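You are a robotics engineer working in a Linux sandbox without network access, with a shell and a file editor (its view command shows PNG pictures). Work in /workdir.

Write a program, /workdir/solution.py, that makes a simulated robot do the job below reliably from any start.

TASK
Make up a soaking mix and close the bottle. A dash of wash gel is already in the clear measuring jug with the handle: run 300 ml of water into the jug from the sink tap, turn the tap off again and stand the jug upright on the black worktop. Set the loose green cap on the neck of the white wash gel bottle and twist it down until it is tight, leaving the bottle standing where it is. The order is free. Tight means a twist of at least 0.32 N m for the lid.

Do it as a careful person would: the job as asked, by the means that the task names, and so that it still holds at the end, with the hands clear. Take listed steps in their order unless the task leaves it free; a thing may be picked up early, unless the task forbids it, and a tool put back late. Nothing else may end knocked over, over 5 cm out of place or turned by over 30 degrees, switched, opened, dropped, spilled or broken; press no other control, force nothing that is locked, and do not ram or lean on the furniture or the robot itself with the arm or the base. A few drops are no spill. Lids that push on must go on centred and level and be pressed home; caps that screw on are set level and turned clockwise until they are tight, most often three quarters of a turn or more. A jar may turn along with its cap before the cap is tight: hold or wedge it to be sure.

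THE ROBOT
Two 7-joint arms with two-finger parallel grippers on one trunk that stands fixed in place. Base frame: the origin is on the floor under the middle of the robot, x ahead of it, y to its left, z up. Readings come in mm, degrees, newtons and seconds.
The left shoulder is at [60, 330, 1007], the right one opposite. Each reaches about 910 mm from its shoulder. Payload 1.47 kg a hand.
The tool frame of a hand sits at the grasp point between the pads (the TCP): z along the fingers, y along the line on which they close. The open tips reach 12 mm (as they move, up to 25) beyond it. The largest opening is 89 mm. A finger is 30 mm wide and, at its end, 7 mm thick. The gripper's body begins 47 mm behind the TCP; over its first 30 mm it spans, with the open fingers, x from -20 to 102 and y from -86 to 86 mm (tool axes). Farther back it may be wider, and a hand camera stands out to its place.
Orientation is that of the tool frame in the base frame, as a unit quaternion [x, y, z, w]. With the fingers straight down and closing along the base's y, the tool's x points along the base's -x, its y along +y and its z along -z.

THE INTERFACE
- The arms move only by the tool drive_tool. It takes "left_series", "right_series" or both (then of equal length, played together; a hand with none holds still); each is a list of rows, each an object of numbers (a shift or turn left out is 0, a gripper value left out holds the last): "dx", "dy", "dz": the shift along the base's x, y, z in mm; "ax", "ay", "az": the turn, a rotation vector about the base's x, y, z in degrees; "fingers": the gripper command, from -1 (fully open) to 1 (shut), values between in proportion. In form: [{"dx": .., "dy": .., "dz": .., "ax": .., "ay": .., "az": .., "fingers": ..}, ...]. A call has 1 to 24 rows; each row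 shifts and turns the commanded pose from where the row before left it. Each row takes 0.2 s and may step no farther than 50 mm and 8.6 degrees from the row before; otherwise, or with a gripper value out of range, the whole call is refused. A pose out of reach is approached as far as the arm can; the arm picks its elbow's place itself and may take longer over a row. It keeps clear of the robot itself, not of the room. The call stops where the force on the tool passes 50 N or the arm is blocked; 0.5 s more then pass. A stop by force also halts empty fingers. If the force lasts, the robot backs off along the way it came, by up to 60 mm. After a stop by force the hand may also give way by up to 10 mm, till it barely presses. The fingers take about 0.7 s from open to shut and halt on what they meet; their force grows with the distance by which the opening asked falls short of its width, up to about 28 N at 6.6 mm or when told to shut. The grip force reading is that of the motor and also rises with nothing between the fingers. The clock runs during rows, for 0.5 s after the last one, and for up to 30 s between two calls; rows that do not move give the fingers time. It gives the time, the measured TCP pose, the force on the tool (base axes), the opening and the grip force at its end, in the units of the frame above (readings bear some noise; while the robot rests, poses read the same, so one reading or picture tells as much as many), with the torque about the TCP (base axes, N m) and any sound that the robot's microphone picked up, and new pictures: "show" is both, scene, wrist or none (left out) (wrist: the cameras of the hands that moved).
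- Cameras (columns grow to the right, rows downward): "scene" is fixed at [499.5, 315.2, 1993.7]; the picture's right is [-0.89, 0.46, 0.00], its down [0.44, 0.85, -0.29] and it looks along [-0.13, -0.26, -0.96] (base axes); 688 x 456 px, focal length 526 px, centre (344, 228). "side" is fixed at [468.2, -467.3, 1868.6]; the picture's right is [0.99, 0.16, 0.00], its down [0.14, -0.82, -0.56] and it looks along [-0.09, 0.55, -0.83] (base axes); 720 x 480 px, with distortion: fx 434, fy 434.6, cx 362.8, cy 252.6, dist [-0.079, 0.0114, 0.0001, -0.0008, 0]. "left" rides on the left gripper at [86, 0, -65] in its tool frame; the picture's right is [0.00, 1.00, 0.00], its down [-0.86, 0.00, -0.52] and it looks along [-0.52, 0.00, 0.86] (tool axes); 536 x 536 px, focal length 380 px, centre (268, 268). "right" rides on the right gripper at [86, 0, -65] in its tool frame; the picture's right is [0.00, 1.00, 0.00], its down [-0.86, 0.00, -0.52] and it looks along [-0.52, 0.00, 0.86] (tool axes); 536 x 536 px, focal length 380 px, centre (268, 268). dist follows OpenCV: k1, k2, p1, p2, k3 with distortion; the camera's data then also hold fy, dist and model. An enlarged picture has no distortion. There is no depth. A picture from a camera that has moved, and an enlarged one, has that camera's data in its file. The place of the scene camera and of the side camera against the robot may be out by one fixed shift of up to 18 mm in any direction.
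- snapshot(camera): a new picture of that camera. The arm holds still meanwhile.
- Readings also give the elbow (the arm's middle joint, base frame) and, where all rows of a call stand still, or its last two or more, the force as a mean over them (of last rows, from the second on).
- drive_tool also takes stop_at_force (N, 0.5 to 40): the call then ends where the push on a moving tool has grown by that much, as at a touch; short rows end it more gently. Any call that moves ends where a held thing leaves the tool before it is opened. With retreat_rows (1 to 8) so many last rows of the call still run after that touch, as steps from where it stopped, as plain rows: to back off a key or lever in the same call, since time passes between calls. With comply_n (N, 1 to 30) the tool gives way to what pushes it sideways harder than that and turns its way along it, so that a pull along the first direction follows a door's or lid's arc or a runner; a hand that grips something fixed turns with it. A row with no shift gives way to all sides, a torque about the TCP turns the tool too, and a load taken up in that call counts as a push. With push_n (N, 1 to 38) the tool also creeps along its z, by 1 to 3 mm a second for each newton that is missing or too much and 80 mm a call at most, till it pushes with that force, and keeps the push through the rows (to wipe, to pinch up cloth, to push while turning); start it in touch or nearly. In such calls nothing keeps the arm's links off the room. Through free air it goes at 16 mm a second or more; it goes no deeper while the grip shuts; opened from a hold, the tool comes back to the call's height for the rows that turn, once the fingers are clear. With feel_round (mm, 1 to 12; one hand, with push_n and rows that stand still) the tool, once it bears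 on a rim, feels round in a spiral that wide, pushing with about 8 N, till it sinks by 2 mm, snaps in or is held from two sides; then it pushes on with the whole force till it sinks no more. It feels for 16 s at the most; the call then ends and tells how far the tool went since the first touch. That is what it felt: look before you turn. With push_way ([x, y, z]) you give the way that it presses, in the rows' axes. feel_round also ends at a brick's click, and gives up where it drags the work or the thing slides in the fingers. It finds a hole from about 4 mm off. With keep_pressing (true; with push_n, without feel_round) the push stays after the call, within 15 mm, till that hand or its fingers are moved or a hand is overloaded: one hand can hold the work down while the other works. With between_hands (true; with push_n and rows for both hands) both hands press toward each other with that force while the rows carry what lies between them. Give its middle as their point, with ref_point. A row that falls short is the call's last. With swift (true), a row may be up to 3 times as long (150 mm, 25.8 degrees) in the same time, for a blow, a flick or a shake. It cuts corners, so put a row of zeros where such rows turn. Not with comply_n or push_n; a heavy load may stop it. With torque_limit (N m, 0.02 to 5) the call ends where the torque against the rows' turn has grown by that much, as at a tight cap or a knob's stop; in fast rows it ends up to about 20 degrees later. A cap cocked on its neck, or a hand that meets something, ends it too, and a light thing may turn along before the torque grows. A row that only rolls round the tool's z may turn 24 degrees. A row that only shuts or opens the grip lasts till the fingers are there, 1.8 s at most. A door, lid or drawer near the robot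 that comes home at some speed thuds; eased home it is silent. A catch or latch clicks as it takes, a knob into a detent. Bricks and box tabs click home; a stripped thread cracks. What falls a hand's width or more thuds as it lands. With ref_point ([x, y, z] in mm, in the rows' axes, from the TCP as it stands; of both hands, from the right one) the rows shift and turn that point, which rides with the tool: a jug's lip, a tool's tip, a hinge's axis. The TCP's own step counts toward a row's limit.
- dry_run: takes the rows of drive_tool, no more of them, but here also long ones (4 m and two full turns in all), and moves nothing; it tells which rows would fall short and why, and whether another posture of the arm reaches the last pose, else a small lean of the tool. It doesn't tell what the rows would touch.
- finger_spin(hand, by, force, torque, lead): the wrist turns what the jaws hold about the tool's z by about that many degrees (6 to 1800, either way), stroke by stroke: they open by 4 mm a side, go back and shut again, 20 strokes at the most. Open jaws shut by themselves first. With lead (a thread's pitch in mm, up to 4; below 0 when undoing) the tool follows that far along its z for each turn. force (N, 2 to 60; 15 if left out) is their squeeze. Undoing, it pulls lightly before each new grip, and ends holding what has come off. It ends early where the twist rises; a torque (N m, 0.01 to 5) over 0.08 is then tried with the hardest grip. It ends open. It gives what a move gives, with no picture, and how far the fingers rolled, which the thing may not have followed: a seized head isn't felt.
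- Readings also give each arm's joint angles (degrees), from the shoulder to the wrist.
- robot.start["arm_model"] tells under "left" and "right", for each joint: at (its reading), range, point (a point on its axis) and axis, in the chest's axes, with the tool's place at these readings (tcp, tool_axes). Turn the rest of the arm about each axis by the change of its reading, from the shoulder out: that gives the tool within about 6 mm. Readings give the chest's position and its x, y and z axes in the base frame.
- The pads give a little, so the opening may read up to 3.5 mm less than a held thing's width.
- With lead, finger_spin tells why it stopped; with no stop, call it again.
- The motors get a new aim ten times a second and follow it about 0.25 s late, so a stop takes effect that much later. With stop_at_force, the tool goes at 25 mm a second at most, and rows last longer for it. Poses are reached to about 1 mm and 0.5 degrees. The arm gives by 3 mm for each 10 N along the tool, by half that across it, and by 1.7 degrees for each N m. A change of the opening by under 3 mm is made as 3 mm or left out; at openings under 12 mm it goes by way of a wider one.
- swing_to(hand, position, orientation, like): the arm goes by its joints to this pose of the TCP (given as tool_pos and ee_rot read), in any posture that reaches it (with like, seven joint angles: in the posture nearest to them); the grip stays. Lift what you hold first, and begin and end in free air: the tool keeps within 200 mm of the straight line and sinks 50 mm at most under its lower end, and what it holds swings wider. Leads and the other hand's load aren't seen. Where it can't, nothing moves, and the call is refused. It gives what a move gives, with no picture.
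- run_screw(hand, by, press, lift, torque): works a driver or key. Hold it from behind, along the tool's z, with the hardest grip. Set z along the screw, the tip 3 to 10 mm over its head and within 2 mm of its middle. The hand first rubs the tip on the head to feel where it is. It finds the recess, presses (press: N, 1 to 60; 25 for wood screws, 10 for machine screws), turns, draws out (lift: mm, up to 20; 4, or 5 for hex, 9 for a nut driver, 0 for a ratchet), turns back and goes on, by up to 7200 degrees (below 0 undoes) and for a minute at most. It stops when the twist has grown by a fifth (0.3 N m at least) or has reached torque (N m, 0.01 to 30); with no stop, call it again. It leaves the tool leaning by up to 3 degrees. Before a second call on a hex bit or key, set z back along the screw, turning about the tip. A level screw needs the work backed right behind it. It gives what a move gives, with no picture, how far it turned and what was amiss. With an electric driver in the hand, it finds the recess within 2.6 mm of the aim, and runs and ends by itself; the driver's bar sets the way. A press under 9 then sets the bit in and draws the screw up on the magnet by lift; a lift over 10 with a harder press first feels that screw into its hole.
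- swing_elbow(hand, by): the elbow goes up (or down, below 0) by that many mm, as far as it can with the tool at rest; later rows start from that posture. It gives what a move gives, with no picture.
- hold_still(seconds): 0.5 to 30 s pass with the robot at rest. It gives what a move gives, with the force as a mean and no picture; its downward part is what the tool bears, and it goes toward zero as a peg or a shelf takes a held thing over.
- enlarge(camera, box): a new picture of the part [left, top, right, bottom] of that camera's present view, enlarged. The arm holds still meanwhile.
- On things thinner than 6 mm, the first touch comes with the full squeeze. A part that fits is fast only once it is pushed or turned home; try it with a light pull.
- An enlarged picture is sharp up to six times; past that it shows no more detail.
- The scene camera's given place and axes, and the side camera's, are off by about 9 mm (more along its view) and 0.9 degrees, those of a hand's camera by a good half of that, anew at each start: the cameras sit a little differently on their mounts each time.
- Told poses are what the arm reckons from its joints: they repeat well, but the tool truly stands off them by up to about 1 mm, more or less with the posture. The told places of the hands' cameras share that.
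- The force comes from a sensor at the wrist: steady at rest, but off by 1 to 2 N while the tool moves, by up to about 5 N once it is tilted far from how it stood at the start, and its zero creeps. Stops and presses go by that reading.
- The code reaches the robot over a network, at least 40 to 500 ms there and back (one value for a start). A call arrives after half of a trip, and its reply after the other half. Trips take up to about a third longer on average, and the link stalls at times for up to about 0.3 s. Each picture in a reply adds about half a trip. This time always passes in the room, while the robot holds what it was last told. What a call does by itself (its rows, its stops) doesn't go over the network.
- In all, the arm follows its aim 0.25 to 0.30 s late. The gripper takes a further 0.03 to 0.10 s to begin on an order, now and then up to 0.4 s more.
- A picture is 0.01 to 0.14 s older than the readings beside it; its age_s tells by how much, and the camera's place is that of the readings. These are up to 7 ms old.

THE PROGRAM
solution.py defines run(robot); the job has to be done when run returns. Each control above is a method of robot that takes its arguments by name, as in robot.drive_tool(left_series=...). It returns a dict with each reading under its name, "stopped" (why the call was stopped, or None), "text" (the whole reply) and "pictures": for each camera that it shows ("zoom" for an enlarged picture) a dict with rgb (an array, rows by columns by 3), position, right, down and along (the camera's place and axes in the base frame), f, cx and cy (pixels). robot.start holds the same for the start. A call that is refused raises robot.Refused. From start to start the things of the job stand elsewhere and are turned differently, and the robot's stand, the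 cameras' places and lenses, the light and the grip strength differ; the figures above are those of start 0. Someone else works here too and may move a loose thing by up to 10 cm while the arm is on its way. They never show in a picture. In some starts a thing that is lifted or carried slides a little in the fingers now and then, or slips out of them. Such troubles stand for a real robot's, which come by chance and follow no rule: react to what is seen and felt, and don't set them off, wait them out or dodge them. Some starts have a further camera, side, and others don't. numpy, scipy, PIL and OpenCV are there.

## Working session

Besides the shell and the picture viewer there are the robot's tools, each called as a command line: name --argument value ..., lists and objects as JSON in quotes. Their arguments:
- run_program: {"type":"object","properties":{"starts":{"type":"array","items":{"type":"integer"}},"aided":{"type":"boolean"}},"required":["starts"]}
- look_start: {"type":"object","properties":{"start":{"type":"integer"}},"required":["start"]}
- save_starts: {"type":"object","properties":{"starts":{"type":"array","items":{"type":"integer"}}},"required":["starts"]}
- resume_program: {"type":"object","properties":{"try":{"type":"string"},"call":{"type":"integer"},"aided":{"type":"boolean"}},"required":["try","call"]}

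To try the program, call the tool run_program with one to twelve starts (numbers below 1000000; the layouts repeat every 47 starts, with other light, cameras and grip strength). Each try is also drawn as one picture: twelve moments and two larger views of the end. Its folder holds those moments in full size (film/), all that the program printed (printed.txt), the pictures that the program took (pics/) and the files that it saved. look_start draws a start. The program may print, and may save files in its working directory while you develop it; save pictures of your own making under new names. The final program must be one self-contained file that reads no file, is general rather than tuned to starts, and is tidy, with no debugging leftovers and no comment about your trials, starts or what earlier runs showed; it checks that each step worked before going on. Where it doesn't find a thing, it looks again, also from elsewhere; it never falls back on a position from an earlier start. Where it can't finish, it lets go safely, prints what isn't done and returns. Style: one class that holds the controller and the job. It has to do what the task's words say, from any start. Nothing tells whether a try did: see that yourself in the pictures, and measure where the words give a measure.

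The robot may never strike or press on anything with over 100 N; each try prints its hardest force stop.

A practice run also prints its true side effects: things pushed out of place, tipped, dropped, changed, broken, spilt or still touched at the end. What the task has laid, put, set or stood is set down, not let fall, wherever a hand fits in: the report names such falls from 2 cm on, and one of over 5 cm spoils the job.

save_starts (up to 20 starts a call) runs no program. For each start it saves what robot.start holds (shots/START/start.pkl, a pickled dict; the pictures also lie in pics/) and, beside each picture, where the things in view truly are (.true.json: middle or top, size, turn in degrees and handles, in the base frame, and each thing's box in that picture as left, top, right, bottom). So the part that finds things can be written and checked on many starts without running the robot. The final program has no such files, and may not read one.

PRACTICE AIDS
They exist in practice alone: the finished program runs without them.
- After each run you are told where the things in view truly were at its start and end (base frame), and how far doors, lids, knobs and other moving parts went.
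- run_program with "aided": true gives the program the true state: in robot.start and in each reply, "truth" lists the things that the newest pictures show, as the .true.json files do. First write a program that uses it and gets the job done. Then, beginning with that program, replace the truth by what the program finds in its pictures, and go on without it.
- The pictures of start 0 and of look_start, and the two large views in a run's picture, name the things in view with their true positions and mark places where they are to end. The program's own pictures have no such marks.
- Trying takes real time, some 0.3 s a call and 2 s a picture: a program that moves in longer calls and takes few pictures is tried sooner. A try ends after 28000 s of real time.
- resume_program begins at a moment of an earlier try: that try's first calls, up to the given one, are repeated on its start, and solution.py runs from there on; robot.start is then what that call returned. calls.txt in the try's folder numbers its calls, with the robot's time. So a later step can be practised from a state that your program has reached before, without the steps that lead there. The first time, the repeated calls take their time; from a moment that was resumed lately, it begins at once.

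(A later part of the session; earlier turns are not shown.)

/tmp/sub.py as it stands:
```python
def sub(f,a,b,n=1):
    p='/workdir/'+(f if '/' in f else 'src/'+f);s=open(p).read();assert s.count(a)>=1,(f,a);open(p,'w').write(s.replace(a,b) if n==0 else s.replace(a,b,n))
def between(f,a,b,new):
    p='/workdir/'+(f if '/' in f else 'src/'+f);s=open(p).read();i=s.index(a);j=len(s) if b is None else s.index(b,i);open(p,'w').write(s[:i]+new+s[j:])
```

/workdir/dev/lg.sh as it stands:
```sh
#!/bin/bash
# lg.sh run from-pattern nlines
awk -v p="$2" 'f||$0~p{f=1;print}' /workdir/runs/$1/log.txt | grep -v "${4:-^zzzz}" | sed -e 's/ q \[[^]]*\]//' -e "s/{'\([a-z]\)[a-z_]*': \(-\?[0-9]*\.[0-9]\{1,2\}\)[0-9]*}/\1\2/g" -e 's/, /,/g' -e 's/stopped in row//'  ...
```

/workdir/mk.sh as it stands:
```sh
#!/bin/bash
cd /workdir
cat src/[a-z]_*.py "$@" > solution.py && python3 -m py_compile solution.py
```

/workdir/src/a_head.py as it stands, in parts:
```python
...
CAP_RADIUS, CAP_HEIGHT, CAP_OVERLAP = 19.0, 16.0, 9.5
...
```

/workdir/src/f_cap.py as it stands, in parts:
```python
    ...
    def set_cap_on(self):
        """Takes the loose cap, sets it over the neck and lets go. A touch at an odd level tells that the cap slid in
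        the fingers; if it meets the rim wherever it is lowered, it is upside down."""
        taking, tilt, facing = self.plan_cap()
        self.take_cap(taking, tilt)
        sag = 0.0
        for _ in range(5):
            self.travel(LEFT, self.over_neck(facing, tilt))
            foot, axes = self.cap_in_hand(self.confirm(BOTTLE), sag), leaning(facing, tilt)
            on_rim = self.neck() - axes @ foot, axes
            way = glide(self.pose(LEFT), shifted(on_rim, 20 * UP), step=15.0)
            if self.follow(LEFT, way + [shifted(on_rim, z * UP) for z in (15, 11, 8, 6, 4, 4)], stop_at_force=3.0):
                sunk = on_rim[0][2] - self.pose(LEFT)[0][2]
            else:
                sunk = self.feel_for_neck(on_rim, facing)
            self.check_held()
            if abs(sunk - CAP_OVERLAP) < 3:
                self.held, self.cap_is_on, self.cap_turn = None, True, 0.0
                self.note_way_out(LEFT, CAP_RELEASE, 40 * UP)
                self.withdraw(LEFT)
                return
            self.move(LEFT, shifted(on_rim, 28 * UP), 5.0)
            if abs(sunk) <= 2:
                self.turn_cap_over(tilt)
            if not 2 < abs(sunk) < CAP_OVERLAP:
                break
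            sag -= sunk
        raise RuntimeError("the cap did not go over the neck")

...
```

```bash
cd /workdir; dev/lg.sh 033_start103 '>> set_cap_on' 150 'settled\|align' | cut -c1-150
```

```text
>> set_cap_on
>> plan_cap
<< plan_cap (7.645554424972699,0,2.9883441488236344) cpu 0.1 water 301.1
>> take_cap
 193.8 l n=1 f-0.30 [387.8,117.5,1317.5] F [-0.4,-0.5,0.2] T [0.06,-0.03,0.04] g 58.0 0.1 
 198.2 l n=17 [571.6,399.5,1006.8] F [-0.2,0.3,0.0] T [-0.05,-0.02,0.0] g 58.3 0.1 
 PIC 23 []
 locate cap [570.4 399.5 0. ] 0.68
 203.6 l n=12 s6.0 [570.8,399.4,945.5] F [0.0,0.0,-0.2] T [0.0,0.01,0.01] g 58.0 0.0 
 205.2 l n=1 f1.0 [571.2,398.9,945.7] F [0.2,0.1,-0.1] T [-0.02,0.03,0.0] g 37.1 28.2 
 207.1 l n=5 [570.6,399.2,1006.0] F [0.1,-0.2,-0.5] T [0.02,0.01,0.0] g 37.1 28.0 
<< take_cap None cpu 0.1 water 301.1
 210.6 l n=12 [394.6,347.5,1175.3] F [0.2,0.2,0.0] T [-0.03,0.04,0.0] g 36.7 27.6 
 PIC 24 []
 locate bottle [444.5 350.7 0. ] 0.80
>> cap_in_hand
<< cap_in_hand [-0.7420788 -0.13818875 25.81865999] cpu 0.0 water 301.1
 217.0 l n=10 s3.0 [445.2,350.7,1148.6] F [0.0,0.5,-0.2] T [-0.08,-0.01,0.0] g 36.7 28.6 
>> feel_for_neck
 218.1 l n=1 [445.5,350.8,1147.7] F [-0.1,0.2,0.0] T [-0.03,0.0,0.0] g 36.7 27.9 
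 222.6 l n=20 s2.0 [445.4,350.5,1130.8] F [-0.3,0.0,1.0] T [-0.02,0.2,0.01] g 36.7 27.4 STOP 18 the force on the tool changed by as much as was asked;
<< feel_for_neck 13.018659988580339 cpu 0.0 water 301.1
 225.3 l n=9 [445.2,350.8,1172.3] F [0.0,0.5,-0.3] T [-0.09,0.01,-0.01] g 36.7 27.9 
!! set_cap_on RuntimeError('the cap did not go over the neck')
!! close_bottle RuntimeError('the cap did not go over the neck')
>> close_bottle
>> survey
 227.5 l n=6 [386.6,381.3,1317.3] F [0.1,-0.4,0.1] T [0.04,-0.01,0.02] g 36.7 27.9 
 PIC 25 []
 231.5 l n=5 [550.9,392.4,1287.1] F [-1.2,0.0,0.2] T [0.0,-0.11,-0.01] g 36.7 28.0 
 PIC 26 []
 236.2 l n=8 [553.9,137.3,1285.8] F [-0.9,-0.1,0.1] T [0.02,-0.11,0.04] g 36.7 27.9 
 PIC 27 []
 240.4 l n=5 [388.5,117.9,1317.1] F [-0.5,-0.2,0.2] T [0.03,-0.04,0.03] g 36.7 27.4 
 PIC 28 []
 locate jug [532.5 182.5 0. ] 0.82
 locate cup [699.1 248.9 0. ] 0.72
 locate bottle [452. 350.8 0. ] 0.93
 locate jug [531.4 182.4 0. ] 0.60
 locate cup [698.2 248.4 0. ] 0.77
 locate bottle [451.2 351.3 0. ] 0.48
 locate cup [698.8 249.6 0. ] 0.76
 locate capped bottle [570.7 156.8 0. ] 0.39
 locate jug [532.5 183. 0. ] 0.89
 locate cup [699.2 248.9 0. ] 0.72
<< survey {'tap': [791.5,-175.4,-0.0],'bottle': [452.0,350.8,0.0],'jug': [532.5,183.0,12.0],'cup': [698.2,248.4,0.0]} cpu 0.5 water 301.1
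>> set_down
>> plan_stand
<< plan_stand (array([611.83809652,424.72019371, 1.83017311]),(array([612.68427402,424.14257306,94 cpu 0.0 water 301.1
 247.6 l n=19 [613.0,423.7,977.2] F [0.0,0.0,0.5] T [0.0,0.0,0.0] g 36.7 28.1 
 252.2 l n=23 s3.0 [612.7,423.5,945.0] F [-0.3,0.2,0.1] T [-0.03,-0.06,0.0] g 36.7 27.9 STOP 18 the force on the tool changed by as much as was asked;
 253.7 l n=1 f-0.32 [612.7,423.6,945.0] F [-0.4,0.2,-0.3] T [-0.03,-0.06,0.0] g 58.7 0.0 
 255.7 l n=5 [613.0,424.0,1009.3] F [0.1,0.2,-0.3] T [-0.04,0.0,-0.01] g 58.7 0.0 
<< set_down None cpu 0.1 water 301.1
>> set_cap_on
>> plan_cap
<< plan_cap (9.740240501559693,0,3.032047897990028) cpu 0.2 water 301.1
>> take_cap
 257.0 l n=1 f-0.30 [612.4,423.7,1010.0] F [-0.2,0.0,-0.2] T [-0.01,-0.02,0.0] g 58.7 0.1 
 258.2 l n=1 [611.8,424.7,1006.4] F [-0.3,-0.1,-0.1] T [0.0,-0.05,0.0] g 58.7 0.1 
 PIC 29 []
 locate cap [626.5 430. 0. ] 0.68
!! take_cap RuntimeError('the cap is no longer where it was seen')
!! set_cap_on RuntimeError('the cap is no longer where it was seen')
!! close_bottle RuntimeError('the cap is no longer where it was seen')
>> close_bottle
>> survey
 264.0 l n=14 [386.3,381.9,1316.5] F [-0.9,-0.3,-0.3] T [0.03,-0.12,0.0] g 58.7 0.0 
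 PIC 30 []
 268.9 l n=5 [550.9,392.6,1287.0] F [-0.8,-0.4,-0.2] T [0.04,-0.11,0.02] g 58.7 0.1 
 PIC 31 []
 273.6 l n=8 [552.8,137.6,1286.2] F [-0.4,-0.9,0.0] T [0.09,-0.04,0.07] g 58.7 0.0 
 PIC 32 []
 278.5 l n=5 [389.7,117.2,1315.8] F [-1.1,-0.4,0.0] T [0.04,-0.13,0.06] g 58.7 0.0 
 PIC 33 []
 locate jug [532.7 182.9 0. ] 0.83
 locate cup [699.4 249.2 0. ] 0.73
 locate cap [626.7 430. 0. ] 0.77
 locate bottle [452.3 350.8 0. ] 0.96
 locate jug [531.8 182.2 0. ] 0.56
 locate cup [698.7 248.4 0. ] 0.77
 locate cap [626.1 429.3 0. ] 0.98
 locate bottle [451.8 350.7 0. ] 0.82
 locate jug [531.9 183.2 0. ] 0.73
 locate cup [698.3 249. 0. ] 0.76
 locate jug [532. 182.9 0. ] 0.89
 locate cup [698.4 248.8 0. ] 0.72
<< survey {'tap': [791.5,-175.4,-0.0],'bottle': [452.3,350.8,0.0],'jug': [532.0,182.9,12.0],'cap': [626.1,429.3,0.0],'cup': [698.7,248.4,0.0]} cpu 0.5
>> set_down
<< set_down None cpu 0.0 water 301.1
>> set_cap_on
>> plan_cap
<< plan_cap (9.946429952001086,0,3.0311773674823157) cpu 0.1 water 301.1
>> take_cap
 282.9 l n=1 f-0.30 [388.4,117.6,1317.1] F [-0.5,-0.8,-0.4] T [0.08,-0.09,0.07] g 58.7 0.1 
 286.9 l n=15 [626.4,430.0,1006.7] F [0.3,-0.2,0.0] T [0.02,0.04,-0.01] g 58.7 0.0 
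 PIC 34 []
 locate cap [626.5 430. 0. ] 0.66
 292.4 l n=12 s6.0 [627.1,429.1,946.3] F [0.1,0.1,-0.2] T [-0.03,0.0,-0.01] g 58.7 0.2 
 293.5 l n=1 [627.1,429.5,946.1] F [-0.1,0.2,-0.2] T [-0.03,0.0,0.0] g 58.7 0.0 
 295.6 l n=1 f1.0 [627.0,429.9,946.2] F [0.1,0.0,-0.4] T [-0.01,0.02,0.0] g 37.1 27.9 
 297.5 l n=5 [625.9,430.8,1006.0] F [0.1,-0.2,-0.5] T [0.03,0.01,-0.01] g 37.1 28.2 
<< take_cap None cpu 0.1 water 301.1
 301.1 l n=13 [402.9,346.8,1175.8] F [-0.1,0.2,-0.3] T [-0.05,0.0,0.0] g 36.7 27.7 
 PIC 35 []
 locate bottle [451.7 351.1 0. ] 0.81
>> cap_in_hand
<< cap_in_hand [-2.88477391 -0.33814788 25.76499358] cpu 0.0 water 301.1
 307.5 l n=10 s3.0 [454.6,351.1,1148.3] F [-0.1,0.0,-0.4] T [-0.01,-0.01,0.0] g 36.7 27.8 
>> feel_for_neck
 310.5 l n=21 s2.0 [455.0,351.0,1140.8] F [-0.1,-0.1,-0.2] T [0.01,-0.01,0.0] g 36.7 27.6 STOP 10 the force on the tool changed by as much as was aske
<< feel_for_neck 2.964993575766357 cpu 0.0 water 301.1
 312.8 l n=7 [454.0,351.0,1172.0] F [0.0,0.3,-0.6] T [-0.04,0.01,-0.01] g 36.7 27.9 
 314.2 l n=2 [401.2,348.4,1176.1] F [0.1,-0.2,-0.4] T [0.02,0.03,-0.01] g 36.7 27.7 
 PIC 36 []
 locate bottle [451.7 351.1 0. ] 0.78
>> cap_in_hand
<< cap_in_hand [-0.40794951 -0.06724525 23.30853215] cpu 0.0 water 301.1
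 320.6 l n=10 s3.0 [451.8,350.4,1145.3] F [-0.1,-0.1,-0.5] T [0.01,-0.01,0.0] g 36.7 27.7 
>> feel_for_neck
 321.7 l n=1 [451.8,350.4,1145.3] F [0.0,-0.2,-0.5] T [0.03,0.01,-0.01] g 36.7 27.9 
 322.9 l n=1 [452.4,352.2,1145.2] F [-0.2,0.0,-0.5] T [-0.01,-0.03,0.0] g 36.7 27.9 
 324.0 l n=1 [451.9,350.5,1145.3] F [-0.4,-0.1,-0.5] T [0.0,-0.05,-0.01] g 36.7 27.8 
 325.1 l n=1 [451.9,350.6,1145.3] F [-0.3,0.0,-0.5] T [-0.01,-0.04,-0.01] g 36.7 27.9 
 328.9 l n=20 s2.0 [452.0,350.5,1131.5] F [-0.6,-0.1,-0.1] T [-0.02,-0.02,0.01] g 36.7 27.9 STOP 14 the force on the tool changed by as much as was as
<< feel_for_neck 9.808532147613505 cpu 0.0 water 301.1
 330.3 l n=1 f-0.17 [452.0,350.6,1131.5] F [-0.2,0.0,-0.2] T [0.0,-0.02,-0.01] g 51.8 0.0 
 331.8 l n=3 [451.7,350.9,1171.4] F [-0.6,-0.5,-1.0] T [0.08,-0.09,-0.01] g 51.8 0.1 
<< set_cap_on None cpu 0.4 water 301.1
 333.0 l n=1 f-0.17 [451.6,350.9,1171.8] F [-0.5,-0.2,-0.5] T [0.02,-0.07,-0.01] g 51.8 0.0 
>> plan_strokes
<< plan_strokes (53.09167906479916,0,100) cpu 0.0 water 301.1
 335.6 l n=8 [422.0,311.2,1176.8] F [0.1,-0.5,-0.2] T [0.07,0.02,-0.01] g 51.8 0.1 
 PIC 37 []
 locate capped bottle [450.3 349.8 0. ] 0.62
>> hold_bottle
 339.4 r n=1 f-1.0 [543.9,-229.6,1322.8] F [-0.4,0.4,0.2] T [-0.06,0.01,-0.03] g 88.9 0.0 
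 344.2 r n=18 [407.0,291.1,1031.1] F [-0.7,0.5,-0.3] T [-0.01,0.05,-0.1] g 88.9 0.1 
 PIC 38 []
 locate capped bottle [450.3 349.8 0. ] 0.65
 350.3 r n=15 s6.0 [449.4,347.8,1030.9] F [-0.8,0.5,-0.1] T [-0.02,0.07,-0.12] g 88.9 0.0 
 351.4 r n=1 [448.3,347.3,1032.0] F [-0.3,0.6,-0.1] T [-0.02,0.06,-0.09] g 88.9 0.0 
 352.8 r n=1 f-0.62 [448.4,347.3,1031.7] F [-0.5,0.6,-0.2] T [0.0,0.06,-0.1] g 72.0 0.1 
 354.9 r n=1 f1.0 [448.1,347.4,1031.9] F [-0.6,0.9,0.0] T [-0.04,0.05,-0.07] g 63.7 27.8 
<< hold_bottle True cpu 0.6 water 301.1
>> plan_strokes
<< plan_strokes (52.90553452582048,0,100) cpu 0.0 water 301.1
 356.0 l n=1 [420.3,309.9,1176.5] F [-0.1,-0.6,0.0] T [0.08,0.0,-0.01] g 51.8 0.0 
 PIC 39 []
 locate capped bottle [450.7 349.7 0. ] 0.67
```

View /workdir/runs/033_start103/film.png

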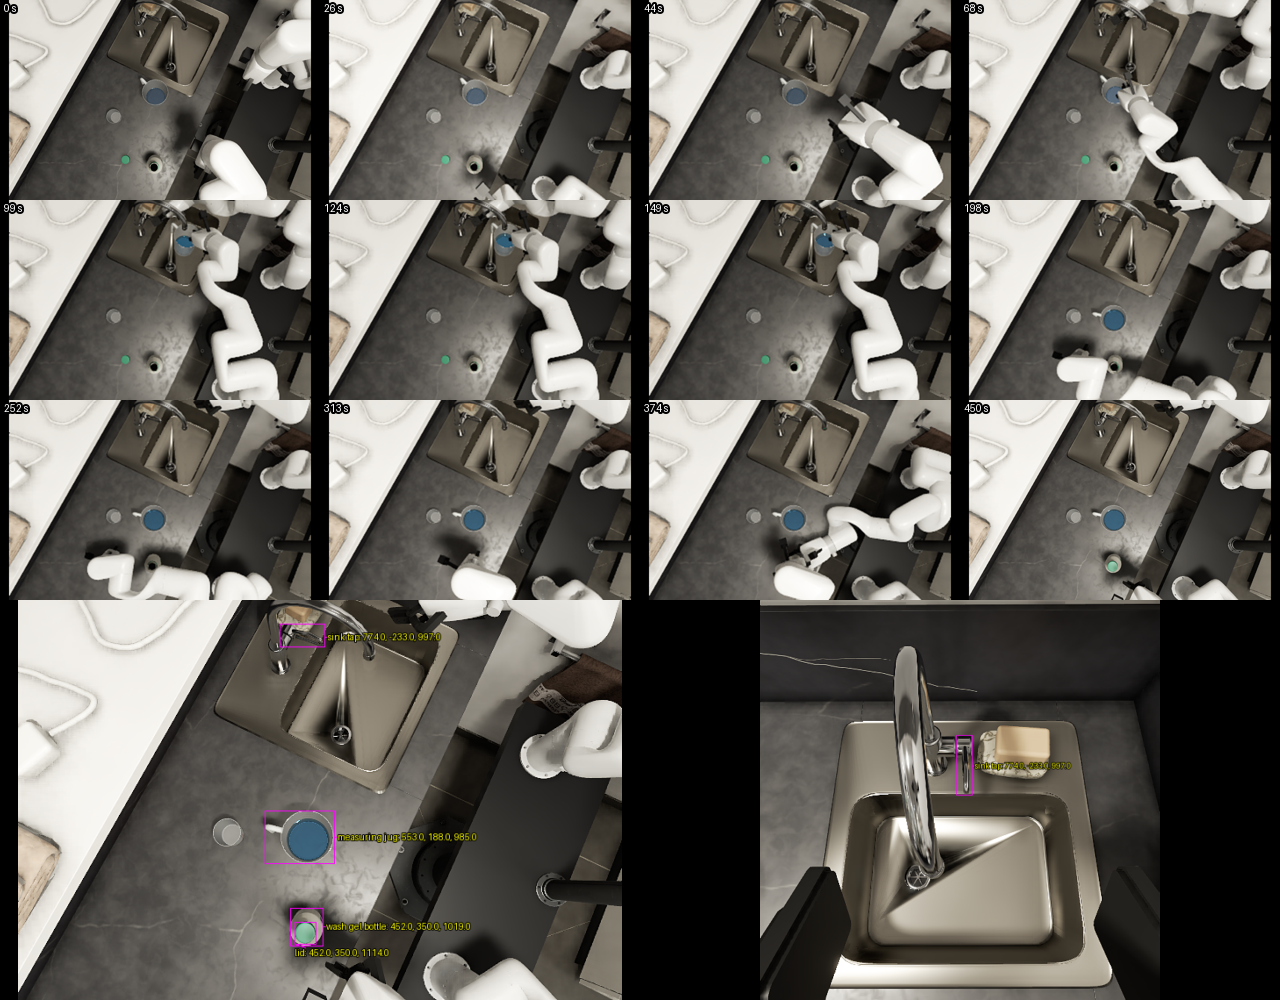

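```bash
cd /workdir/runs/033_start103 && ls pics | grep png | sed -n '20,45p' | tr '\n' ' '; python3 - <<'E'
from PIL import Image
import glob
fs=sorted(f for f in glob.glob('pics/*.png') if not f.split('/')[1].startswith('000'))
print(len(fs))
ids=[23,24,25,28,35,36]
W=Image.new('RGB',(536*3,536*2))
for k,i in enumerate(ids):
    W.paste(Image.open(fs[i]),(536*(k%3),536*(k//3)));print(fs[i])
W.save('/tmp/a.png')
E
```

```text
083_left.png 089_left.png 095_left.png 103_left.png 109_left.png 112_left.png 116_left.png 119_left.png 124_left.png 131_left.png 139_left.png 142_left.png 146_left.png 149_left.png 158_left.png 162_left.png 165_left.png 168_left.png 172_left.png 176_left.png 184_left.png 191_left.png 204_left.png 208_left.png 216_left.png 267_left.png 41
pics/124_left.png
pics/131_left.png
pics/139_left.png
pics/149_left.png
pics/184_left.png
pics/191_left.png
```

View /tmp/a.png

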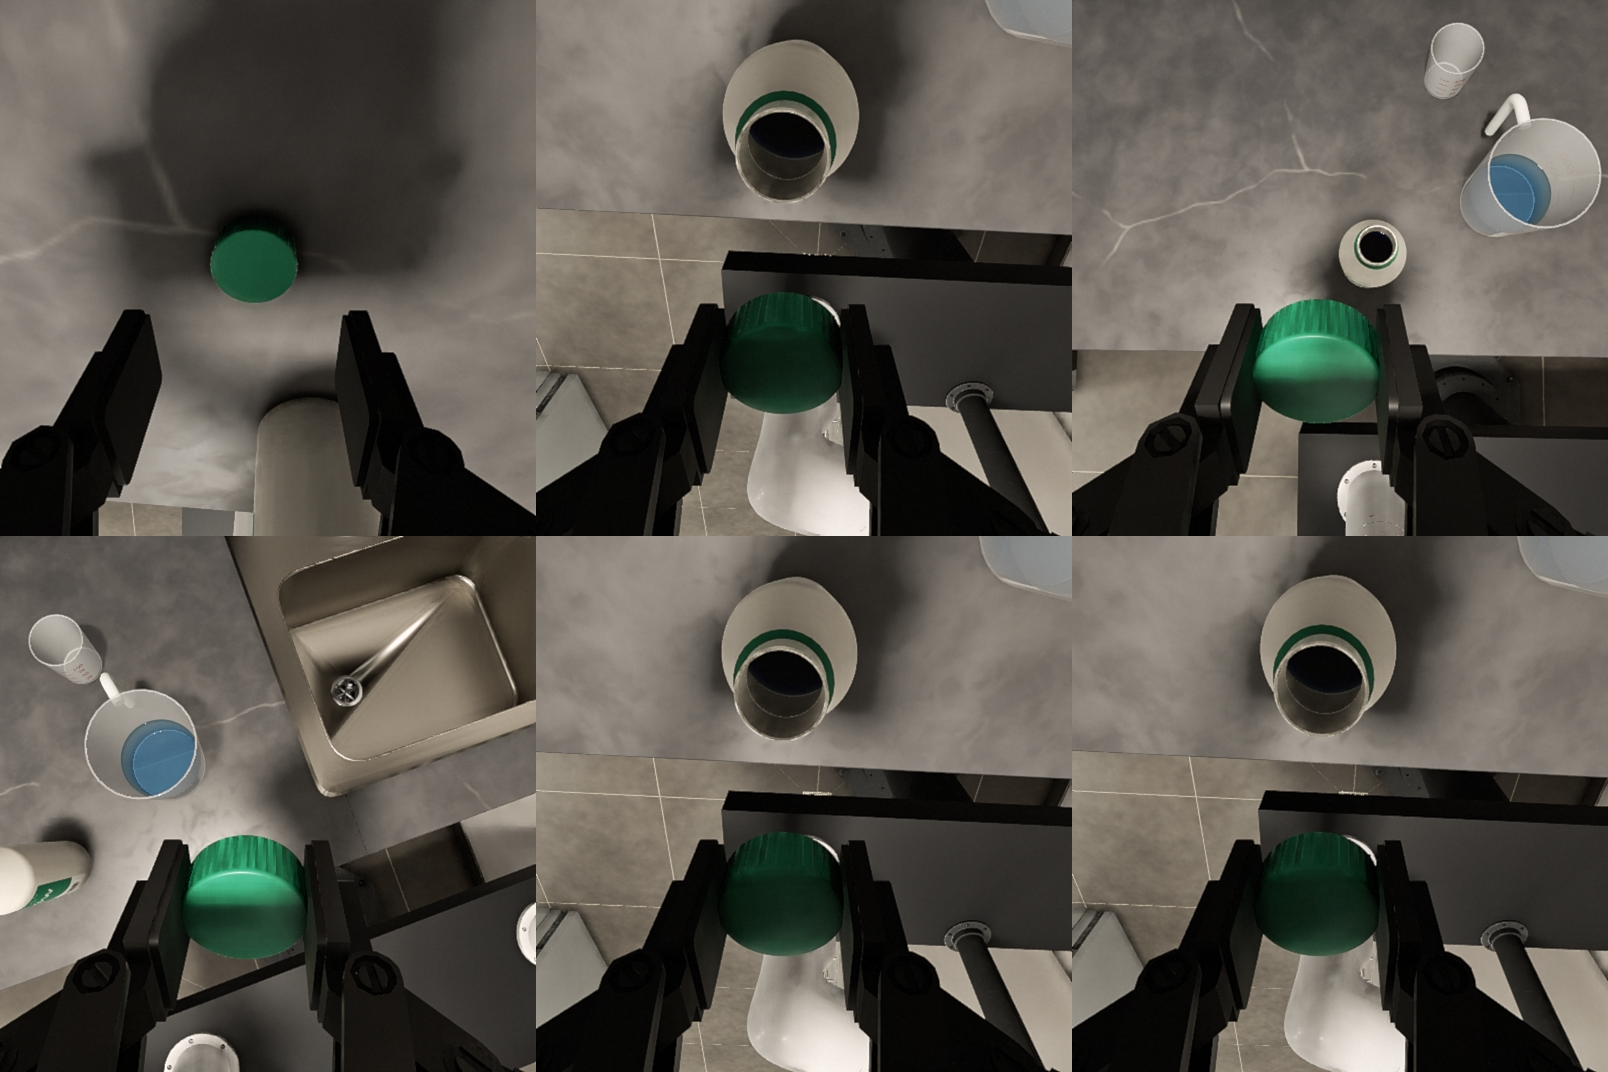

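```bash
cd /workdir && python3 - <<'E'
exec(open('/tmp/sub.py').read())
sub('src/f_cap.py','if abs(sunk - CAP_OVERLAP) < 3:','if -3 < sunk - CAP_OVERLAP < 6:')
E
./mk.sh dev/log.py; for r in runs/033_*; do echo $r $(grep -h "<< jug_slide" $r/log.txt | awk '{printf "%.1f ",$3}') "|" $(grep -h "<< feel_for_neck" $r/log.txt | awk '{printf "%.1f ",$3}') "|" $(grep -h "   gauge" $r/log.txt | awk '{printf "%s ",$2}') "|" $(grep -h "<< cap_in_hand" $r/log.txt | sed 's/cpu.*//;s/<< cap_in_hand//') ; done
```

```text
runs/033_start100 2.1 1.6 | 9.7 | 0.0 69.0 149.4 230.3 298.1 297.8 | [-6.26812618 0.03273413 28.79033538]
runs/033_start101 2.2 2.3 | 9.4 | 0.0 71.6 140.3 212.1 284.3 301.6 301.7 | [ 0.22638039 -0.04980689 26.71097685]
runs/033_start102 2.7 2.3 | 9.7 | 0.0 57.8 122.4 184.9 251.3 298.5 298.2 | [-6.02073776e+00 2.66911229e-02 2.88916121e+01]
runs/033_start103 3.1 3.2 | 13.0 3.0 9.8 | 0.0 62.9 140.6 215.8 292.8 300.9 301.1 | [-0.7420788 -0.13818875 25.81865999] [-2.88477391 -0.33814788 25.76499358] [-0.40794951 -0.06724525 23.30853215]
runs/033_start104 1.3 1.0 | 9.9 | 0.0 56.8 119.4 185.6 253.4 298.5 298.0 | [-6.86183619 -0.14449143 29.9520473 ]
runs/033_start105 3.1 3.2 | 9.6 | 0.0 67.4 143.1 218.7 297.1 296.9 | [ 0.23250418 0.05442741 25.63774209]
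runs/033_start94 3.3 3.2 | 10.2 | 0.0 62.2 134.8 207.1 280.1 301.7 302.6 | [7.15023421e-01 2.67897074e-02 2.70146029e+01]
runs/033_start95 2.1 2.4 | 9.5 | 0.0 77.3 158.3 246.1 298.8 298.7 | [-8.80148910e-01 -7.52454358e-03 2.66816056e+01]
runs/033_start96 2.0 2.5 | 9.3 | 0.0 59.2 126.7 190.9 258.9 298.8 298.7 | [-13.24154766 0.03939744 29.47609639]
runs/033_start97 1.7 1.8 | 9.5 | 0.0 62.8 134.7 205.7 277.0 303.1 303.4 | [-6.2900013 -0.10345948 29.15663282]
runs/033_start98 2.7 2.9 | 9.7 | 0.0 66.9 143.3 222.5 298.6 298.3 | [ 1.17341396e-02 -6.10168569e-02 2.67949436e+01]
runs/033_start99 2.5 2.4 | 9.2 | 0.0 64.1 136.7 210.3 280.5 301.9 301.6 | [-0.02717038 0.12731783 26.72424332]
```

run_program --starts '[106,107,108,109,110,111,112,113,141,142,143,144]'

```text
start 106: the program ran to its end; ended at 325 s after 172 calls; force stops 0; side effects: none; picture: runs/034_start106/film.png
truly, at the start (base frame, mm): measuring jug middle [639.0, 65.0, 985.0], turned -115.0 degrees; black worktop top [630.0, 650.0, 920.0], turned -90.0 degrees; wash gel bottle middle [671.0, 341.0, 1019.0], turned 64.0 degrees; lid middle [570.0, 350.0, 928.0], turned -90.0 degrees
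truly, at the end (base frame, mm): measuring jug middle [473.0, 500.0, 985.0], turned 19.0 degrees; black worktop top [630.0, 650.0, 920.0], turned -90.0 degrees; wash gel bottle middle [671.0, 342.0, 1019.0], turned 47.0 degrees; lid middle [671.0, 342.0, 1114.0], turned -52.0 degrees; sink tap middle [774.0, -283.0, 997.0], turned to -0.0 degrees (shut 0.0, open 50.0)
truly, parts that move: sink tap turns from 0 (shut) to 50 (open) degrees: -0 at the start, -0 to 0.2 on the way, -0 at the end
Water in the jug: 303 ml. Twist on the cap: 0.39 N m.

start 107: the program ran to its end; ended at 303 s after 168 calls; force stops 0; side effects: none; picture: runs/034_start107/film.png
truly, at the start (base frame, mm): measuring jug middle [393.0, 68.0, 985.0], turned 90.0 degrees; wash gel bottle middle [472.0, 211.0, 1019.0], turned -148.0 degrees
truly, at the end (base frame, mm): measuring jug middle [761.0, 151.0, 985.0], turned 124.0 degrees; wash gel bottle middle [471.0, 211.0, 1019.0], turned -148.0 degrees; lid middle [471.0, 211.0, 1114.0], turned -10.0 degrees; sink tap middle [774.0, -283.0, 997.0], turned to -0.0 degrees (shut 0.0, open 50.0)
truly, parts that move: sink tap turns from 0 (shut) to 50 (open) degrees: -0 at the start, -0 to 0.4 on the way, -0 at the end
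Water in the jug: 299 ml. Twist on the cap: 0.46 N m.

start 108: the program ran to its end; ended at 287 s after 163 calls; force stops 0; side effects: none; picture: runs/034_start108/film.png
truly, at the start (base frame, mm): measuring jug middle [688.0, -35.0, 985.0], turned -82.0 degrees; wash gel bottle middle [607.0, 131.0, 1019.0], turned 75.0 degrees; lid middle [520.0, 300.0, 928.0], turned -90.0 degrees
truly, at the end (base frame, mm): measuring jug middle [434.0, 146.0, 985.0], turned -33.0 degrees; wash gel bottle middle [607.0, 131.0, 1019.0], turned 75.0 degrees; sink tap middle [724.0, -333.0, 997.0], turned to -0.0 degrees (shut 0.0, open 50.0); lid middle [607.0, 131.0, 1114.0], turned -5.0 degrees; navy iron cord middle [729.0, 4.0, 1609.0]
truly, parts that move: sink tap turns from 0 (shut) to 50 (open) degrees: -0 at the start, -0 to -0 on the way, -0 at the end
Water in the jug: 300 ml. Twist on the cap: 0.42 N m.

start 109: the program ran to its end; ended at 309 s after 188 calls; force stops 0; side effects: none; picture: runs/034_start109/film.png
truly, at the start (base frame, mm): measuring jug middle [786.0, -1.0, 985.0], turned 97.0 degrees; black worktop top [680.0, 600.0, 920.0], turned -90.0 degrees; wash gel bottle middle [475.0, 213.0, 1019.0], turned 44.0 degrees; lid middle [620.0, 300.0, 928.0], turned -90.0 degrees; tumble dryer power key middle [404.0, 123.0, 808.0], slid to -0.0 (shut 0.0, open 3.0)
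truly, at the end (base frame, mm): measuring jug middle [621.0, 99.0, 985.0], turned 120.0 degrees; black worktop top [680.0, 600.0, 920.0], turned -90.0 degrees; wash gel bottle middle [476.0, 211.0, 1019.0], turned 43.0 degrees; lid middle [476.0, 211.0, 1114.0], turned -2.0 degrees; sink tap middle [824.0, -333.0, 997.0], turned to -0.0 degrees (shut 0.0, open 50.0)
truly, parts that move: tumble dryer power key slides from 0 (shut) to 3 (open) mm: -0 at the start, -0 to -0 on the way, -0 at the end; sink tap turns from 0 (shut) to 50 (open) degrees: -0 at the start, -0 to -0 on the way, -0 at the end
Water in the jug: 302 ml. Twist on the cap: 0.46 N m.

start 110: the program ran to its end; ended at 355 s after 169 calls; force stops 0; side effects: none; picture: runs/034_start110/film.png
truly, at the start (base frame, mm): measuring jug middle [468.0, 177.0, 985.0], turned -87.0 degrees; wash gel bottle middle [600.0, 263.0, 1019.0], turned -64.0 degrees; lid middle [520.0, 300.0, 928.0], turned -90.0 degrees; dosing cup middle [589.0, 150.0, 955.0], turned -90.0 degrees
truly, at the end (base frame, mm): measuring jug middle [748.0, 74.0, 985.0], turned -18.0 degrees; wash gel bottle middle [600.0, 262.0, 1019.0], turned -63.0 degrees; lid middle [600.0, 262.0, 1114.0], turned 6.0 degrees; sink tap middle [724.0, -333.0, 997.0], turned to -0.0 degrees (shut 0.0, open 50.0); navy iron cord middle [729.0, 4.0, 1609.0]
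truly, parts that move: sink tap turns from 0 (shut) to 50 (open) degrees: -0 at the start, -0 to -0 on the way, -0 at the end
Water in the jug: 298 ml. Twist on the cap: 0.47 N m.

start 111: the program ran to its end; ended at 281 s after 169 calls; force stops 0; side effects: none; picture: runs/034_start111/film.png
truly, at the start (base frame, mm): measuring jug middle [441.0, -11.0, 985.0], turned -11.0 degrees; black worktop top [630.0, 600.0, 920.0], turned -90.0 degrees; wash gel bottle middle [461.0, 306.0, 1019.0], turned 161.0 degrees
truly, at the end (base frame, mm): measuring jug middle [559.0, 82.0, 985.0], turned 8.0 degrees; black worktop top [630.0, 600.0, 920.0], turned -90.0 degrees; wash gel bottle middle [460.0, 308.0, 1019.0], turned 161.0 degrees; lid middle [460.0, 308.0, 1114.0], turned 38.0 degrees; sink tap middle [774.0, -333.0, 997.0], turned to -0.0 degrees (shut 0.0, open 50.0); navy iron cord middle [779.0, 4.0, 1609.0]
truly, parts that move: sink tap turns from 0 (shut) to 50 (open) degrees: -0 at the start, -0 to -0 on the way, -0 at the end
Water in the jug: 300 ml. Twist on the cap: 0.52 N m.

start 112: the program ran to its end; ended at 336 s after 202 calls; force stops 0; side effects: none; picture: runs/034_start112/film.png
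truly, at the start (base frame, mm): measuring jug middle [723.0, 50.0, 985.0], turned 37.0 degrees; wash gel bottle middle [717.0, 407.0, 1019.0], turned 159.0 degrees; lid middle [570.0, 350.0, 928.0], turned -90.0 degrees
truly, at the end (base frame, mm): measuring jug middle [704.0, 150.0, 985.0], turned 63.0 degrees; wash gel bottle middle [717.0, 408.0, 1019.0], turned 121.0 degrees; lid middle [717.0, 408.0, 1114.0], turned -30.0 degrees; sink tap middle [774.0, -283.0, 997.0], turned to 0.0 degrees (shut 0.0, open 50.0)
truly, parts that move: sink tap turns from 0 (shut) to 50 (open) degrees: -0 at the start, -0 to -0 on the way, 0 at the end
Water in the jug: 297 ml. Twist on the cap: 0.41 N m.

start 113: the program ran to its end; ended at 322 s after 189 calls; force stops 0; side effects: none; picture: runs/034_start113/film.png
truly, at the start (base frame, mm): measuring jug middle [385.0, -4.0, 985.0], turned 175.0 degrees; wash gel bottle middle [491.0, 144.0, 1019.0], turned 153.0 degrees; lid middle [520.0, 300.0, 928.0], turned -90.0 degrees; dosing cup middle [621.0, 150.0, 955.0], turned -90.0 degrees
truly, at the end (base frame, mm): measuring jug middle [707.0, 285.0, 985.0], turned 178.0 degrees; wash gel bottle middle [491.0, 142.0, 1019.0], turned 152.0 degrees; lid middle [491.0, 142.0, 1114.0], turned 16.0 degrees; sink tap middle [724.0, -333.0, 997.0], turned to 0.0 degrees (shut 0.0, open 50.0); navy iron cord middle [729.0, 4.0, 1609.0]
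truly, parts that move: sink tap turns from 0 (shut) to 50 (open) degrees: -0 at the start, -0 to 0.4 on the way, 0 at the end
Water in the jug: 300 ml. Twist on the cap: 0.52 N m.

start 141: the program ran to its end; ended at 305 s after 186 calls; force stops 0; side effects: none; picture: runs/034_start141/film.png
truly, at the start (base frame, mm): measuring jug middle [523.0, 69.0, 985.0], turned 83.0 degrees; black worktop top [580.0, 650.0, 920.0], turned -90.0 degrees; wash gel bottle middle [402.0, 340.0, 1019.0], turned 64.0 degrees; dosing cup middle [563.0, 200.0, 955.0], turned -90.0 degrees; lid middle [520.0, 350.0, 928.0], turned -90.0 degrees
truly, at the end (base frame, mm): measuring jug middle [715.0, 148.0, 985.0], turned 120.0 degrees; black worktop top [580.0, 650.0, 920.0], turned -90.0 degrees; wash gel bottle middle [403.0, 339.0, 1019.0], turned 64.0 degrees; lid middle [403.0, 339.0, 1114.0], turned 9.0 degrees; sink tap middle [724.0, -283.0, 997.0], turned to -0.0 degrees (shut 0.0, open 50.0); laundry soap bar middle [755.0, -385.0, 969.0], turned -95.0 degrees; navy iron cord middle [729.0, 54.0, 1609.0]; dosing cup middle [563.0, 200.0, 955.0], turned -90.0 degrees
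truly, parts that move: sink tap turns from 0 (shut) to 50 (open) degrees: -0 at the start, -0 to -0 on the way, -0 at the end
Water in the jug: 301 ml. Twist on the cap: 0.48 N m.

start 142: the program ran to its end; ended at 292 s after 178 calls; force stops 0; side effects: none; picture: runs/034_start142/film.png
truly, at the start (base frame, mm): measuring jug middle [577.0, 69.0, 985.0], turned -10.0 degrees; black worktop top [630.0, 650.0, 920.0], turned -90.0 degrees; wash gel bottle middle [588.0, 476.0, 1019.0], turned 172.0 degrees
truly, at the end (base frame, mm): measuring jug middle [594.0, 142.0, 985.0], turned 17.0 degrees; black worktop top [630.0, 650.0, 920.0], turned -90.0 degrees; wash gel bottle middle [590.0, 479.0, 1019.0], turned 158.0 degrees; lid middle [590.0, 479.0, 1114.0], turned -5.0 degrees; sink tap middle [774.0, -283.0, 997.0], turned to -0.0 degrees (shut 0.0, open 50.0)
truly, parts that move: sink tap turns from 0 (shut) to 50 (open) degrees: -0 at the start, -0 to 0.3 on the way, -0 at the end
Water in the jug: 303 ml. Twist on the cap: 0.36 N m.

start 143: the program ran to its end; ended at 292 s after 167 calls; force stops 0; side effects: none; picture: runs/034_start143/film.png
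truly, at the start (base frame, mm): measuring jug middle [519.0, 112.0, 985.0], turned -168.0 degrees; black worktop top [630.0, 650.0, 920.0], turned -90.0 degrees; wash gel bottle middle [578.0, 263.0, 1019.0], turned 19.0 degrees; lid middle [570.0, 350.0, 928.0], turned -90.0 degrees
truly, at the end (base frame, mm): measuring jug middle [634.0, 139.0, 985.0], turned 164.0 degrees; black worktop top [630.0, 650.0, 920.0], turned -90.0 degrees; wash gel bottle middle [577.0, 264.0, 1019.0], turned 20.0 degrees; lid middle [577.0, 264.0, 1114.0], turned 44.0 degrees; sink tap middle [774.0, -283.0, 997.0], turned to -0.0 degrees (shut 0.0, open 50.0)
truly, parts that move: sink tap turns from 0 (shut) to 50 (open) degrees: -0 at the start, -0 to 0.3 on the way, -0 at the end
Water in the jug: 301 ml. Twist on the cap: 0.48 N m.

start 144: the program ran to its end; ended at 344 s after 172 calls; force stops 0; side effects: none; picture: runs/034_start144/film.png
truly, at the start (base frame, mm): measuring jug middle [508.0, 117.0, 985.0], turned 59.0 degrees; black worktop top [580.0, 700.0, 920.0], turned -90.0 degrees; wash gel bottle middle [625.0, 461.0, 1019.0], turned 72.0 degrees; sink tap middle [724.0, -233.0, 997.0], turned to -0.0 degrees (shut 0.0, open 50.0); lid middle [520.0, 400.0, 928.0], turned -90.0 degrees
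truly, at the end (base frame, mm): measuring jug middle [635.0, 202.0, 985.0], turned 95.0 degrees; black worktop top [580.0, 700.0, 920.0], turned -90.0 degrees; wash gel bottle middle [627.0, 462.0, 1019.0], turned 53.0 degrees; lid middle [627.0, 462.0, 1114.0], turned 12.0 degrees; sink tap middle [724.0, -233.0, 997.0], turned to -0.0 degrees (shut 0.0, open 50.0); laundry soap bar middle [755.0, -335.0, 969.0], turned -95.0 degrees; navy iron plug middle [700.0, 260.0, 1606.0], turned -20.0 degrees
truly, parts that move: sink tap turns from 0 (shut) to 50 (open) degrees: -0 at the start, -0 to 0.1 on the way, -0 at the end
Water in the jug: 299 ml. Twist on the cap: 0.35 N m.
```

```bash
cd /workdir; dev/lg.sh 034_start112 '>> tighten_pressed' 170 'settled\|align' | cut -c1-130
```

```text
>> tighten_pressed
>> run_cap_down
 220.9 l n=1 f-0.17 [714.8,405.3,1137.8] F [-0.1,-0.3,0.1] T [0.01,-0.01,0.02] g 52.5 0.1 
 221.7 l n=1 [714.7,405.4,1137.8] F [-0.3,-0.3,0.1] T [0.02,-0.04,0.0] g 52.5 0.1 
 222.7 l n=1 f1.0 [714.8,405.3,1137.8] F [-0.1,-0.6,0.1] T [0.0,-0.05,0.0] g 37.1 28.5 
 223.7 l n=2 [714.5,405.2,1137.8] F [0.3,-0.2,10.8] T [0.05,0.14,0.02] g 37.1 27.9 
 227.5 l n=16 t0.09 [713.8,408.4,1137.1] F [0.5,-0.5,9.2] T [-0.19,0.11,0.04] g 37.1 27.9 
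 229.1 l n=1 [714.1,409.2,1137.3] F [-0.1,-0.4,-2.0] T [0.05,-0.03,0.02] g 37.1 28.0 
 230.9 l n=1 f-0.17 [713.8,409.2,1138.2] F [0.1,-0.5,0.0] T [0.05,0.01,0.01] g 52.5 0.1 
 233.4 l n=9 [714.3,404.4,1138.2] F [-0.5,-0.2,0.2] T [0.0,-0.05,0.0] g 52.5 0.1 
 234.9 l n=1 f1.0 [713.4,404.3,1138.3] F [-0.5,-0.2,0.2] T [0.0,-0.05,0.02] g 37.1 27.5 
 235.9 l n=2 [712.7,405.2,1138.1] F [-2.3,-0.5,11.6] T [-0.01,0.04,0.03] g 37.1 27.7 
 240.1 l n=16 t0.09 [714.0,409.8,1137.7] F [-0.4,-0.3,10.2] T [-0.16,0.09,0.07] g 37.1 27.9 
 240.9 l n=1 [714.4,409.0,1137.6] F [0.6,-0.4,0.3] T [0.03,-0.15,0.05] g 37.1 27.5 
 241.9 l n=1 f-0.17 [714.6,409.2,1137.7] F [0.1,-0.5,-0.4] T [0.04,-0.02,0.01] g 51.9 0.1 
 244.4 l n=9 [713.4,406.7,1138.3] F [-0.5,0.0,0.0] T [0.0,-0.07,-0.01] g 51.9 0.1 
 245.2 l n=1 [714.9,405.4,1137.7] F [-0.6,-0.5,0.2] T [0.04,-0.08,0.01] g 51.9 0.0 
 246.2 l n=1 f1.0 [714.9,405.5,1137.9] F [-0.7,-0.4,0.2] T [0.02,-0.08,0.01] g 37.7 28.5 
 247.2 l n=2 [714.2,406.0,1138.0] F [-0.3,0.4,11.0] T [0.11,0.0,0.0] g 37.7 27.6 
 253.0 l n=16 t0.09 [715.0,411.2,1137.6] F [0.0,1.4,9.0] T [0.22,-0.07,0.07] g 37.7 27.9 
 253.8 l n=1 [715.1,409.0,1137.6] F [0.4,0.3,0.2] T [0.23,-0.22,0.06] g 37.7 28.3 
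 254.8 l n=1 f-0.17 [715.8,408.1,1137.9] F [0.1,-0.5,0.0] T [0.05,0.01,0.02] g 52.5 0.1 
 257.5 l n=9 [715.0,406.3,1138.8] F [-0.6,-0.4,0.1] T [0.03,-0.06,0.0] g 52.5 0.1 
 258.3 l n=1 [714.8,405.8,1137.7] F [-0.4,-0.4,0.1] T [0.03,-0.05,0.01] g 52.5 0.0 
 259.8 l n=1 f1.0 [714.9,405.7,1137.6] F [-0.3,-0.7,0.2] T [0.04,-0.05,0.01] g 37.7 28.1 
 260.8 l n=2 [714.1,406.1,1137.7] F [0.0,-1.2,11.3] T [0.07,0.07,0.01] g 37.7 27.4 
 262.6 l n=4 t0.09 [714.2,406.3,1137.4] F [0.4,-0.8,9.5] T [0.22,-0.07,0.03] g 37.7 27.6 
 263.5 l n=1 [714.6,406.9,1137.5] F [0.1,-0.5,0.0] T [0.14,-0.15,0.01] g 37.7 28.5 
<< run_cap_down False cpu 0.2 water 296.6
 264.5 l n=1 f-0.18 [714.3,407.0,1138.2] F [-0.1,-0.4,-0.2] T [0.03,-0.03,0.01] g 52.5 0.0 
 265.7 l n=3 [714.3,407.9,1177.8] F [-0.3,-0.6,-0.3] T [0.06,-0.08,0.04] g 52.5 0.0 
 266.9 l n=1 f-1.0 [714.0,408.2,1179.0] F [-0.3,-0.6,-0.2] T [0.06,-0.06,0.03] g 88.4 0.1 
>> plan_palm
<< plan_palm (31.20775323725386,22,49) cpu 1.2 water 296.6
 269.0 l n=1 [722.9,411.0,1161.4] F [-0.2,-0.9,0.1] T [0.1,-0.05,0.05] g 88.4 0.1 
 PIC 26 []
 locate capped bottle [719.7 408.4 0. ] 0.76
 274.1 l n=16 s6.0 [750.2,426.8,1091.3] F [-0.3,-0.4,0.1] T [0.02,-0.04,0.01] g 88.4 0.0 
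>> palm_stroke
 wrench 0.008 [-0.29 -0.36 0.14]
 276.2 l n=2 [750.4,426.9,1085.1] F [0.6,0.2,6.4] T [-0.13,0.16,0.01] g 88.4 0.1 
 wrench 0.005 [0.6 0.2 6.4]
 277.2 l n=2 [750.4,426.7,1084.7] F [2.2,0.4,18.6] T [-0.3,0.62,0.04] g 88.4 0.1 
 wrench 0.012 [ 2.2 0.4 18.6]
 278.3 l n=2 [750.4,426.7,1084.9] F [1.4,0.0,31.7] T [-0.4,1.04,0.05] g 88.4 0.0 
 wrench 0.024 [ 1.4 0. 31.7]
 279.3 l n=2 [750.5,426.7,1084.9] F [1.9,0.4,36.5] T [-0.46,1.22,0.05] g 88.4 0.1 
 wrench 0.027 [ 1.9 0.4 36.5]
 281.7 l n=9 [752.2,423.1,1084.3] F [1.5,0.3,36.6] T [-0.42,1.2,0.06] g 88.4 0.1 
 wrench 0.048 [ 1.5 0.3 36.6]
 284.1 l n=9 [754.1,419.0,1084.6] F [-3.2,-1.1,36.3] T [-0.28,1.04,0.06] g 88.4 0.0 
 wrench 0.056 [-3.2 -1.1 36.3]
 285.2 l n=2 [754.1,419.0,1084.6] F [0.4,-0.9,36.1] T [-0.3,1.15,0.06] g 88.4 0.0 
 wrench 0.025 [ 0.4 -0.9 36.1]
 287.6 l n=9 [755.2,414.6,1084.5] F [0.7,-0.5,35.6] T [-0.2,1.19,0.06] g 88.4 0.0 
 wrench 0.038 [ 0.7 -0.5 35.6]
 290.0 l n=9 [755.8,410.4,1084.3] F [0.3,-0.9,35.4] T [-0.09,1.19,0.07] g 88.4 0.1 
 wrench 0.037 [ 0.3 -0.9 35.4]
 292.4 l n=9 [755.7,406.0,1084.5] F [1.0,-1.3,35.0] T [-0.04,1.24,0.15] g 88.4 0.1 
 wrench 0.106 [ 1. -1.3 35. ]
 294.8 l n=9 [755.5,401.8,1084.2] F [1.0,-0.9,35.9] T [0.07,1.27,0.24] g 88.4 0.1 
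 wrench 0.214 [ 1. -0.9 35.9]
 297.2 l n=9 [754.6,397.6,1084.1] F [0.5,-0.8,35.5] T [0.05,1.28,0.37] g 88.4 0.1 
 wrench 0.347 [ 0.5 -0.8 35.5]
 298.7 l n=4 [755.6,396.8,1084.8] F [-0.7,0.0,2.2] T [-0.02,0.03,0.01] g 88.4 0.0 
<< palm_stroke 0.0 cpu 0.1 water 296.6
 299.5 l n=1 f-0.99 [755.9,396.8,1084.8] F [-0.7,-0.4,2.4] T [0.01,0.05,0.01] g 88.4 0.0 
 301.3 l n=6 [726.1,408.1,1153.9] F [-0.1,-0.4,-0.7] T [0.04,-0.07,0.02] g 88.4 0.1 
 302.1 l n=1 f-1.0 [725.7,407.5,1154.1] F [-0.2,-0.4,-0.2] T [0.03,-0.05,0.03] g 88.4 0.1 
>> plan_palm
<< plan_palm (31.283385479826833,22,49) cpu 1.2 water 296.6
 305.5 l n=8 [725.8,412.2,1160.8] F [-0.5,-0.6,0.1] T [0.05,-0.08,0.02] g 88.4 0.1 
 PIC 27 []
 locate capped bottle [720.1 408.3 0. ] 0.70
 310.4 l n=15 s6.0 [750.5,427.3,1091.8] F [-0.6,-0.2,-0.3] T [0.0,-0.1,0.0] g 88.4 0.0 
>> palm_stroke
 wrench 0.002 [-0.49 -0.15 0.03]
 312.5 l n=2 [750.1,427.6,1084.9] F [0.5,-0.1,5.1] T [-0.08,0.11,0.02] g 88.4 0.1 
 wrench 0.007 [ 0.5 -0.1 5.1]
 313.5 l n=2 [750.2,427.5,1084.6] F [2.0,0.4,16.4] T [-0.29,0.53,0.03] g 88.4 0.0 
 wrench 0.004 [ 2. 0.4 16.4]
 314.5 l n=2 [749.8,427.5,1084.4] F [3.3,0.6,29.2] T [-0.46,0.99,0.05] g 88.4 0.0 
 wrench 0.005 [ 3.3 0.6 29.2]
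 315.5 l n=2 [750.7,427.2,1084.2] F [1.3,0.1,36.5] T [-0.48,1.19,0.05] g 88.4 0.0 
 wrench 0.029 [ 1.3 0.1 36.5]
 317.9 l n=9 [752.0,424.2,1084.3] F [-3.1,-0.5,35.6] T [-0.38,1.04,0.23] g 88.4 0.0 
 wrench 0.263 [-3.1 -0.5 35.6]
 320.4 l n=9 [753.1,420.5,1084.3] F [-4.1,-1.0,35.3] T [-0.3,0.98,0.18] g 88.4 0.0 
 wrench 0.197 [-4.1 -1. 35.3]
 321.4 l n=2 [753.1,420.4,1084.3] F [-1.6,-0.5,35.2] T [-0.28,1.08,0.13] g 88.4 0.1 
 wrench 0.133 [-1.6 -0.5 35.2]
 323.8 l n=9 [753.5,416.3,1084.5] F [-0.6,-0.8,34.7] T [-0.23,1.1,0.33] g 88.4 0.1 
 wrench 0.308 [-0.6 -0.8 34.7]
 326.2 l n=9 [754.0,411.7,1084.2] F [-1.6,0.0,34.7] T [-0.07,1.08,0.31] g 88.4 0.0 
 wrench 0.315 [-1.6 0. 34.7]
 327.6 l n=4 [755.1,411.5,1084.9] F [-0.6,0.0,0.9] T [0.03,-0.03,0.03] g 88.4 0.1 
<< palm_stroke 0.40585783564067845 cpu 0.0 water 296.6
<< tighten_pressed 0.40585783564067845 cpu 2.8 water 296.6
 328.4 l n=1 f-0.99 [755.1,411.1,1085.0] F [-0.7,-0.1,1.1] T [0.04,-0.03,0.02] g 88.4 0.0 
 330.0 l n=5 [726.8,409.5,1152.7] F [0.1,-0.3,-0.6] T [0.02,-0.03,0.01] g 88.4 0.0 
 PIC 28 []
 locate capped bottle [718.1 408.6 0. ] 0.69
<< close_bottle None cpu 9.3 water 296.6
>> clear_hands
>> set_down
<< set_down None cpu 0.0 water 296.6
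 334.9 l n=11 [386.7,381.7,1318.1] F [-0.3,-0.4,0.0] T [0.03,-0.04,0.04] g 88.4 0.1 
 335.7 r n=1 [543.6,-230.2,1322.9] F [-0.5,0.1,0.3] T [-0.01,-0.02,-0.02] g 62.1 0.0 
<< clear_hands None cpu 0.0 water 296.6
```

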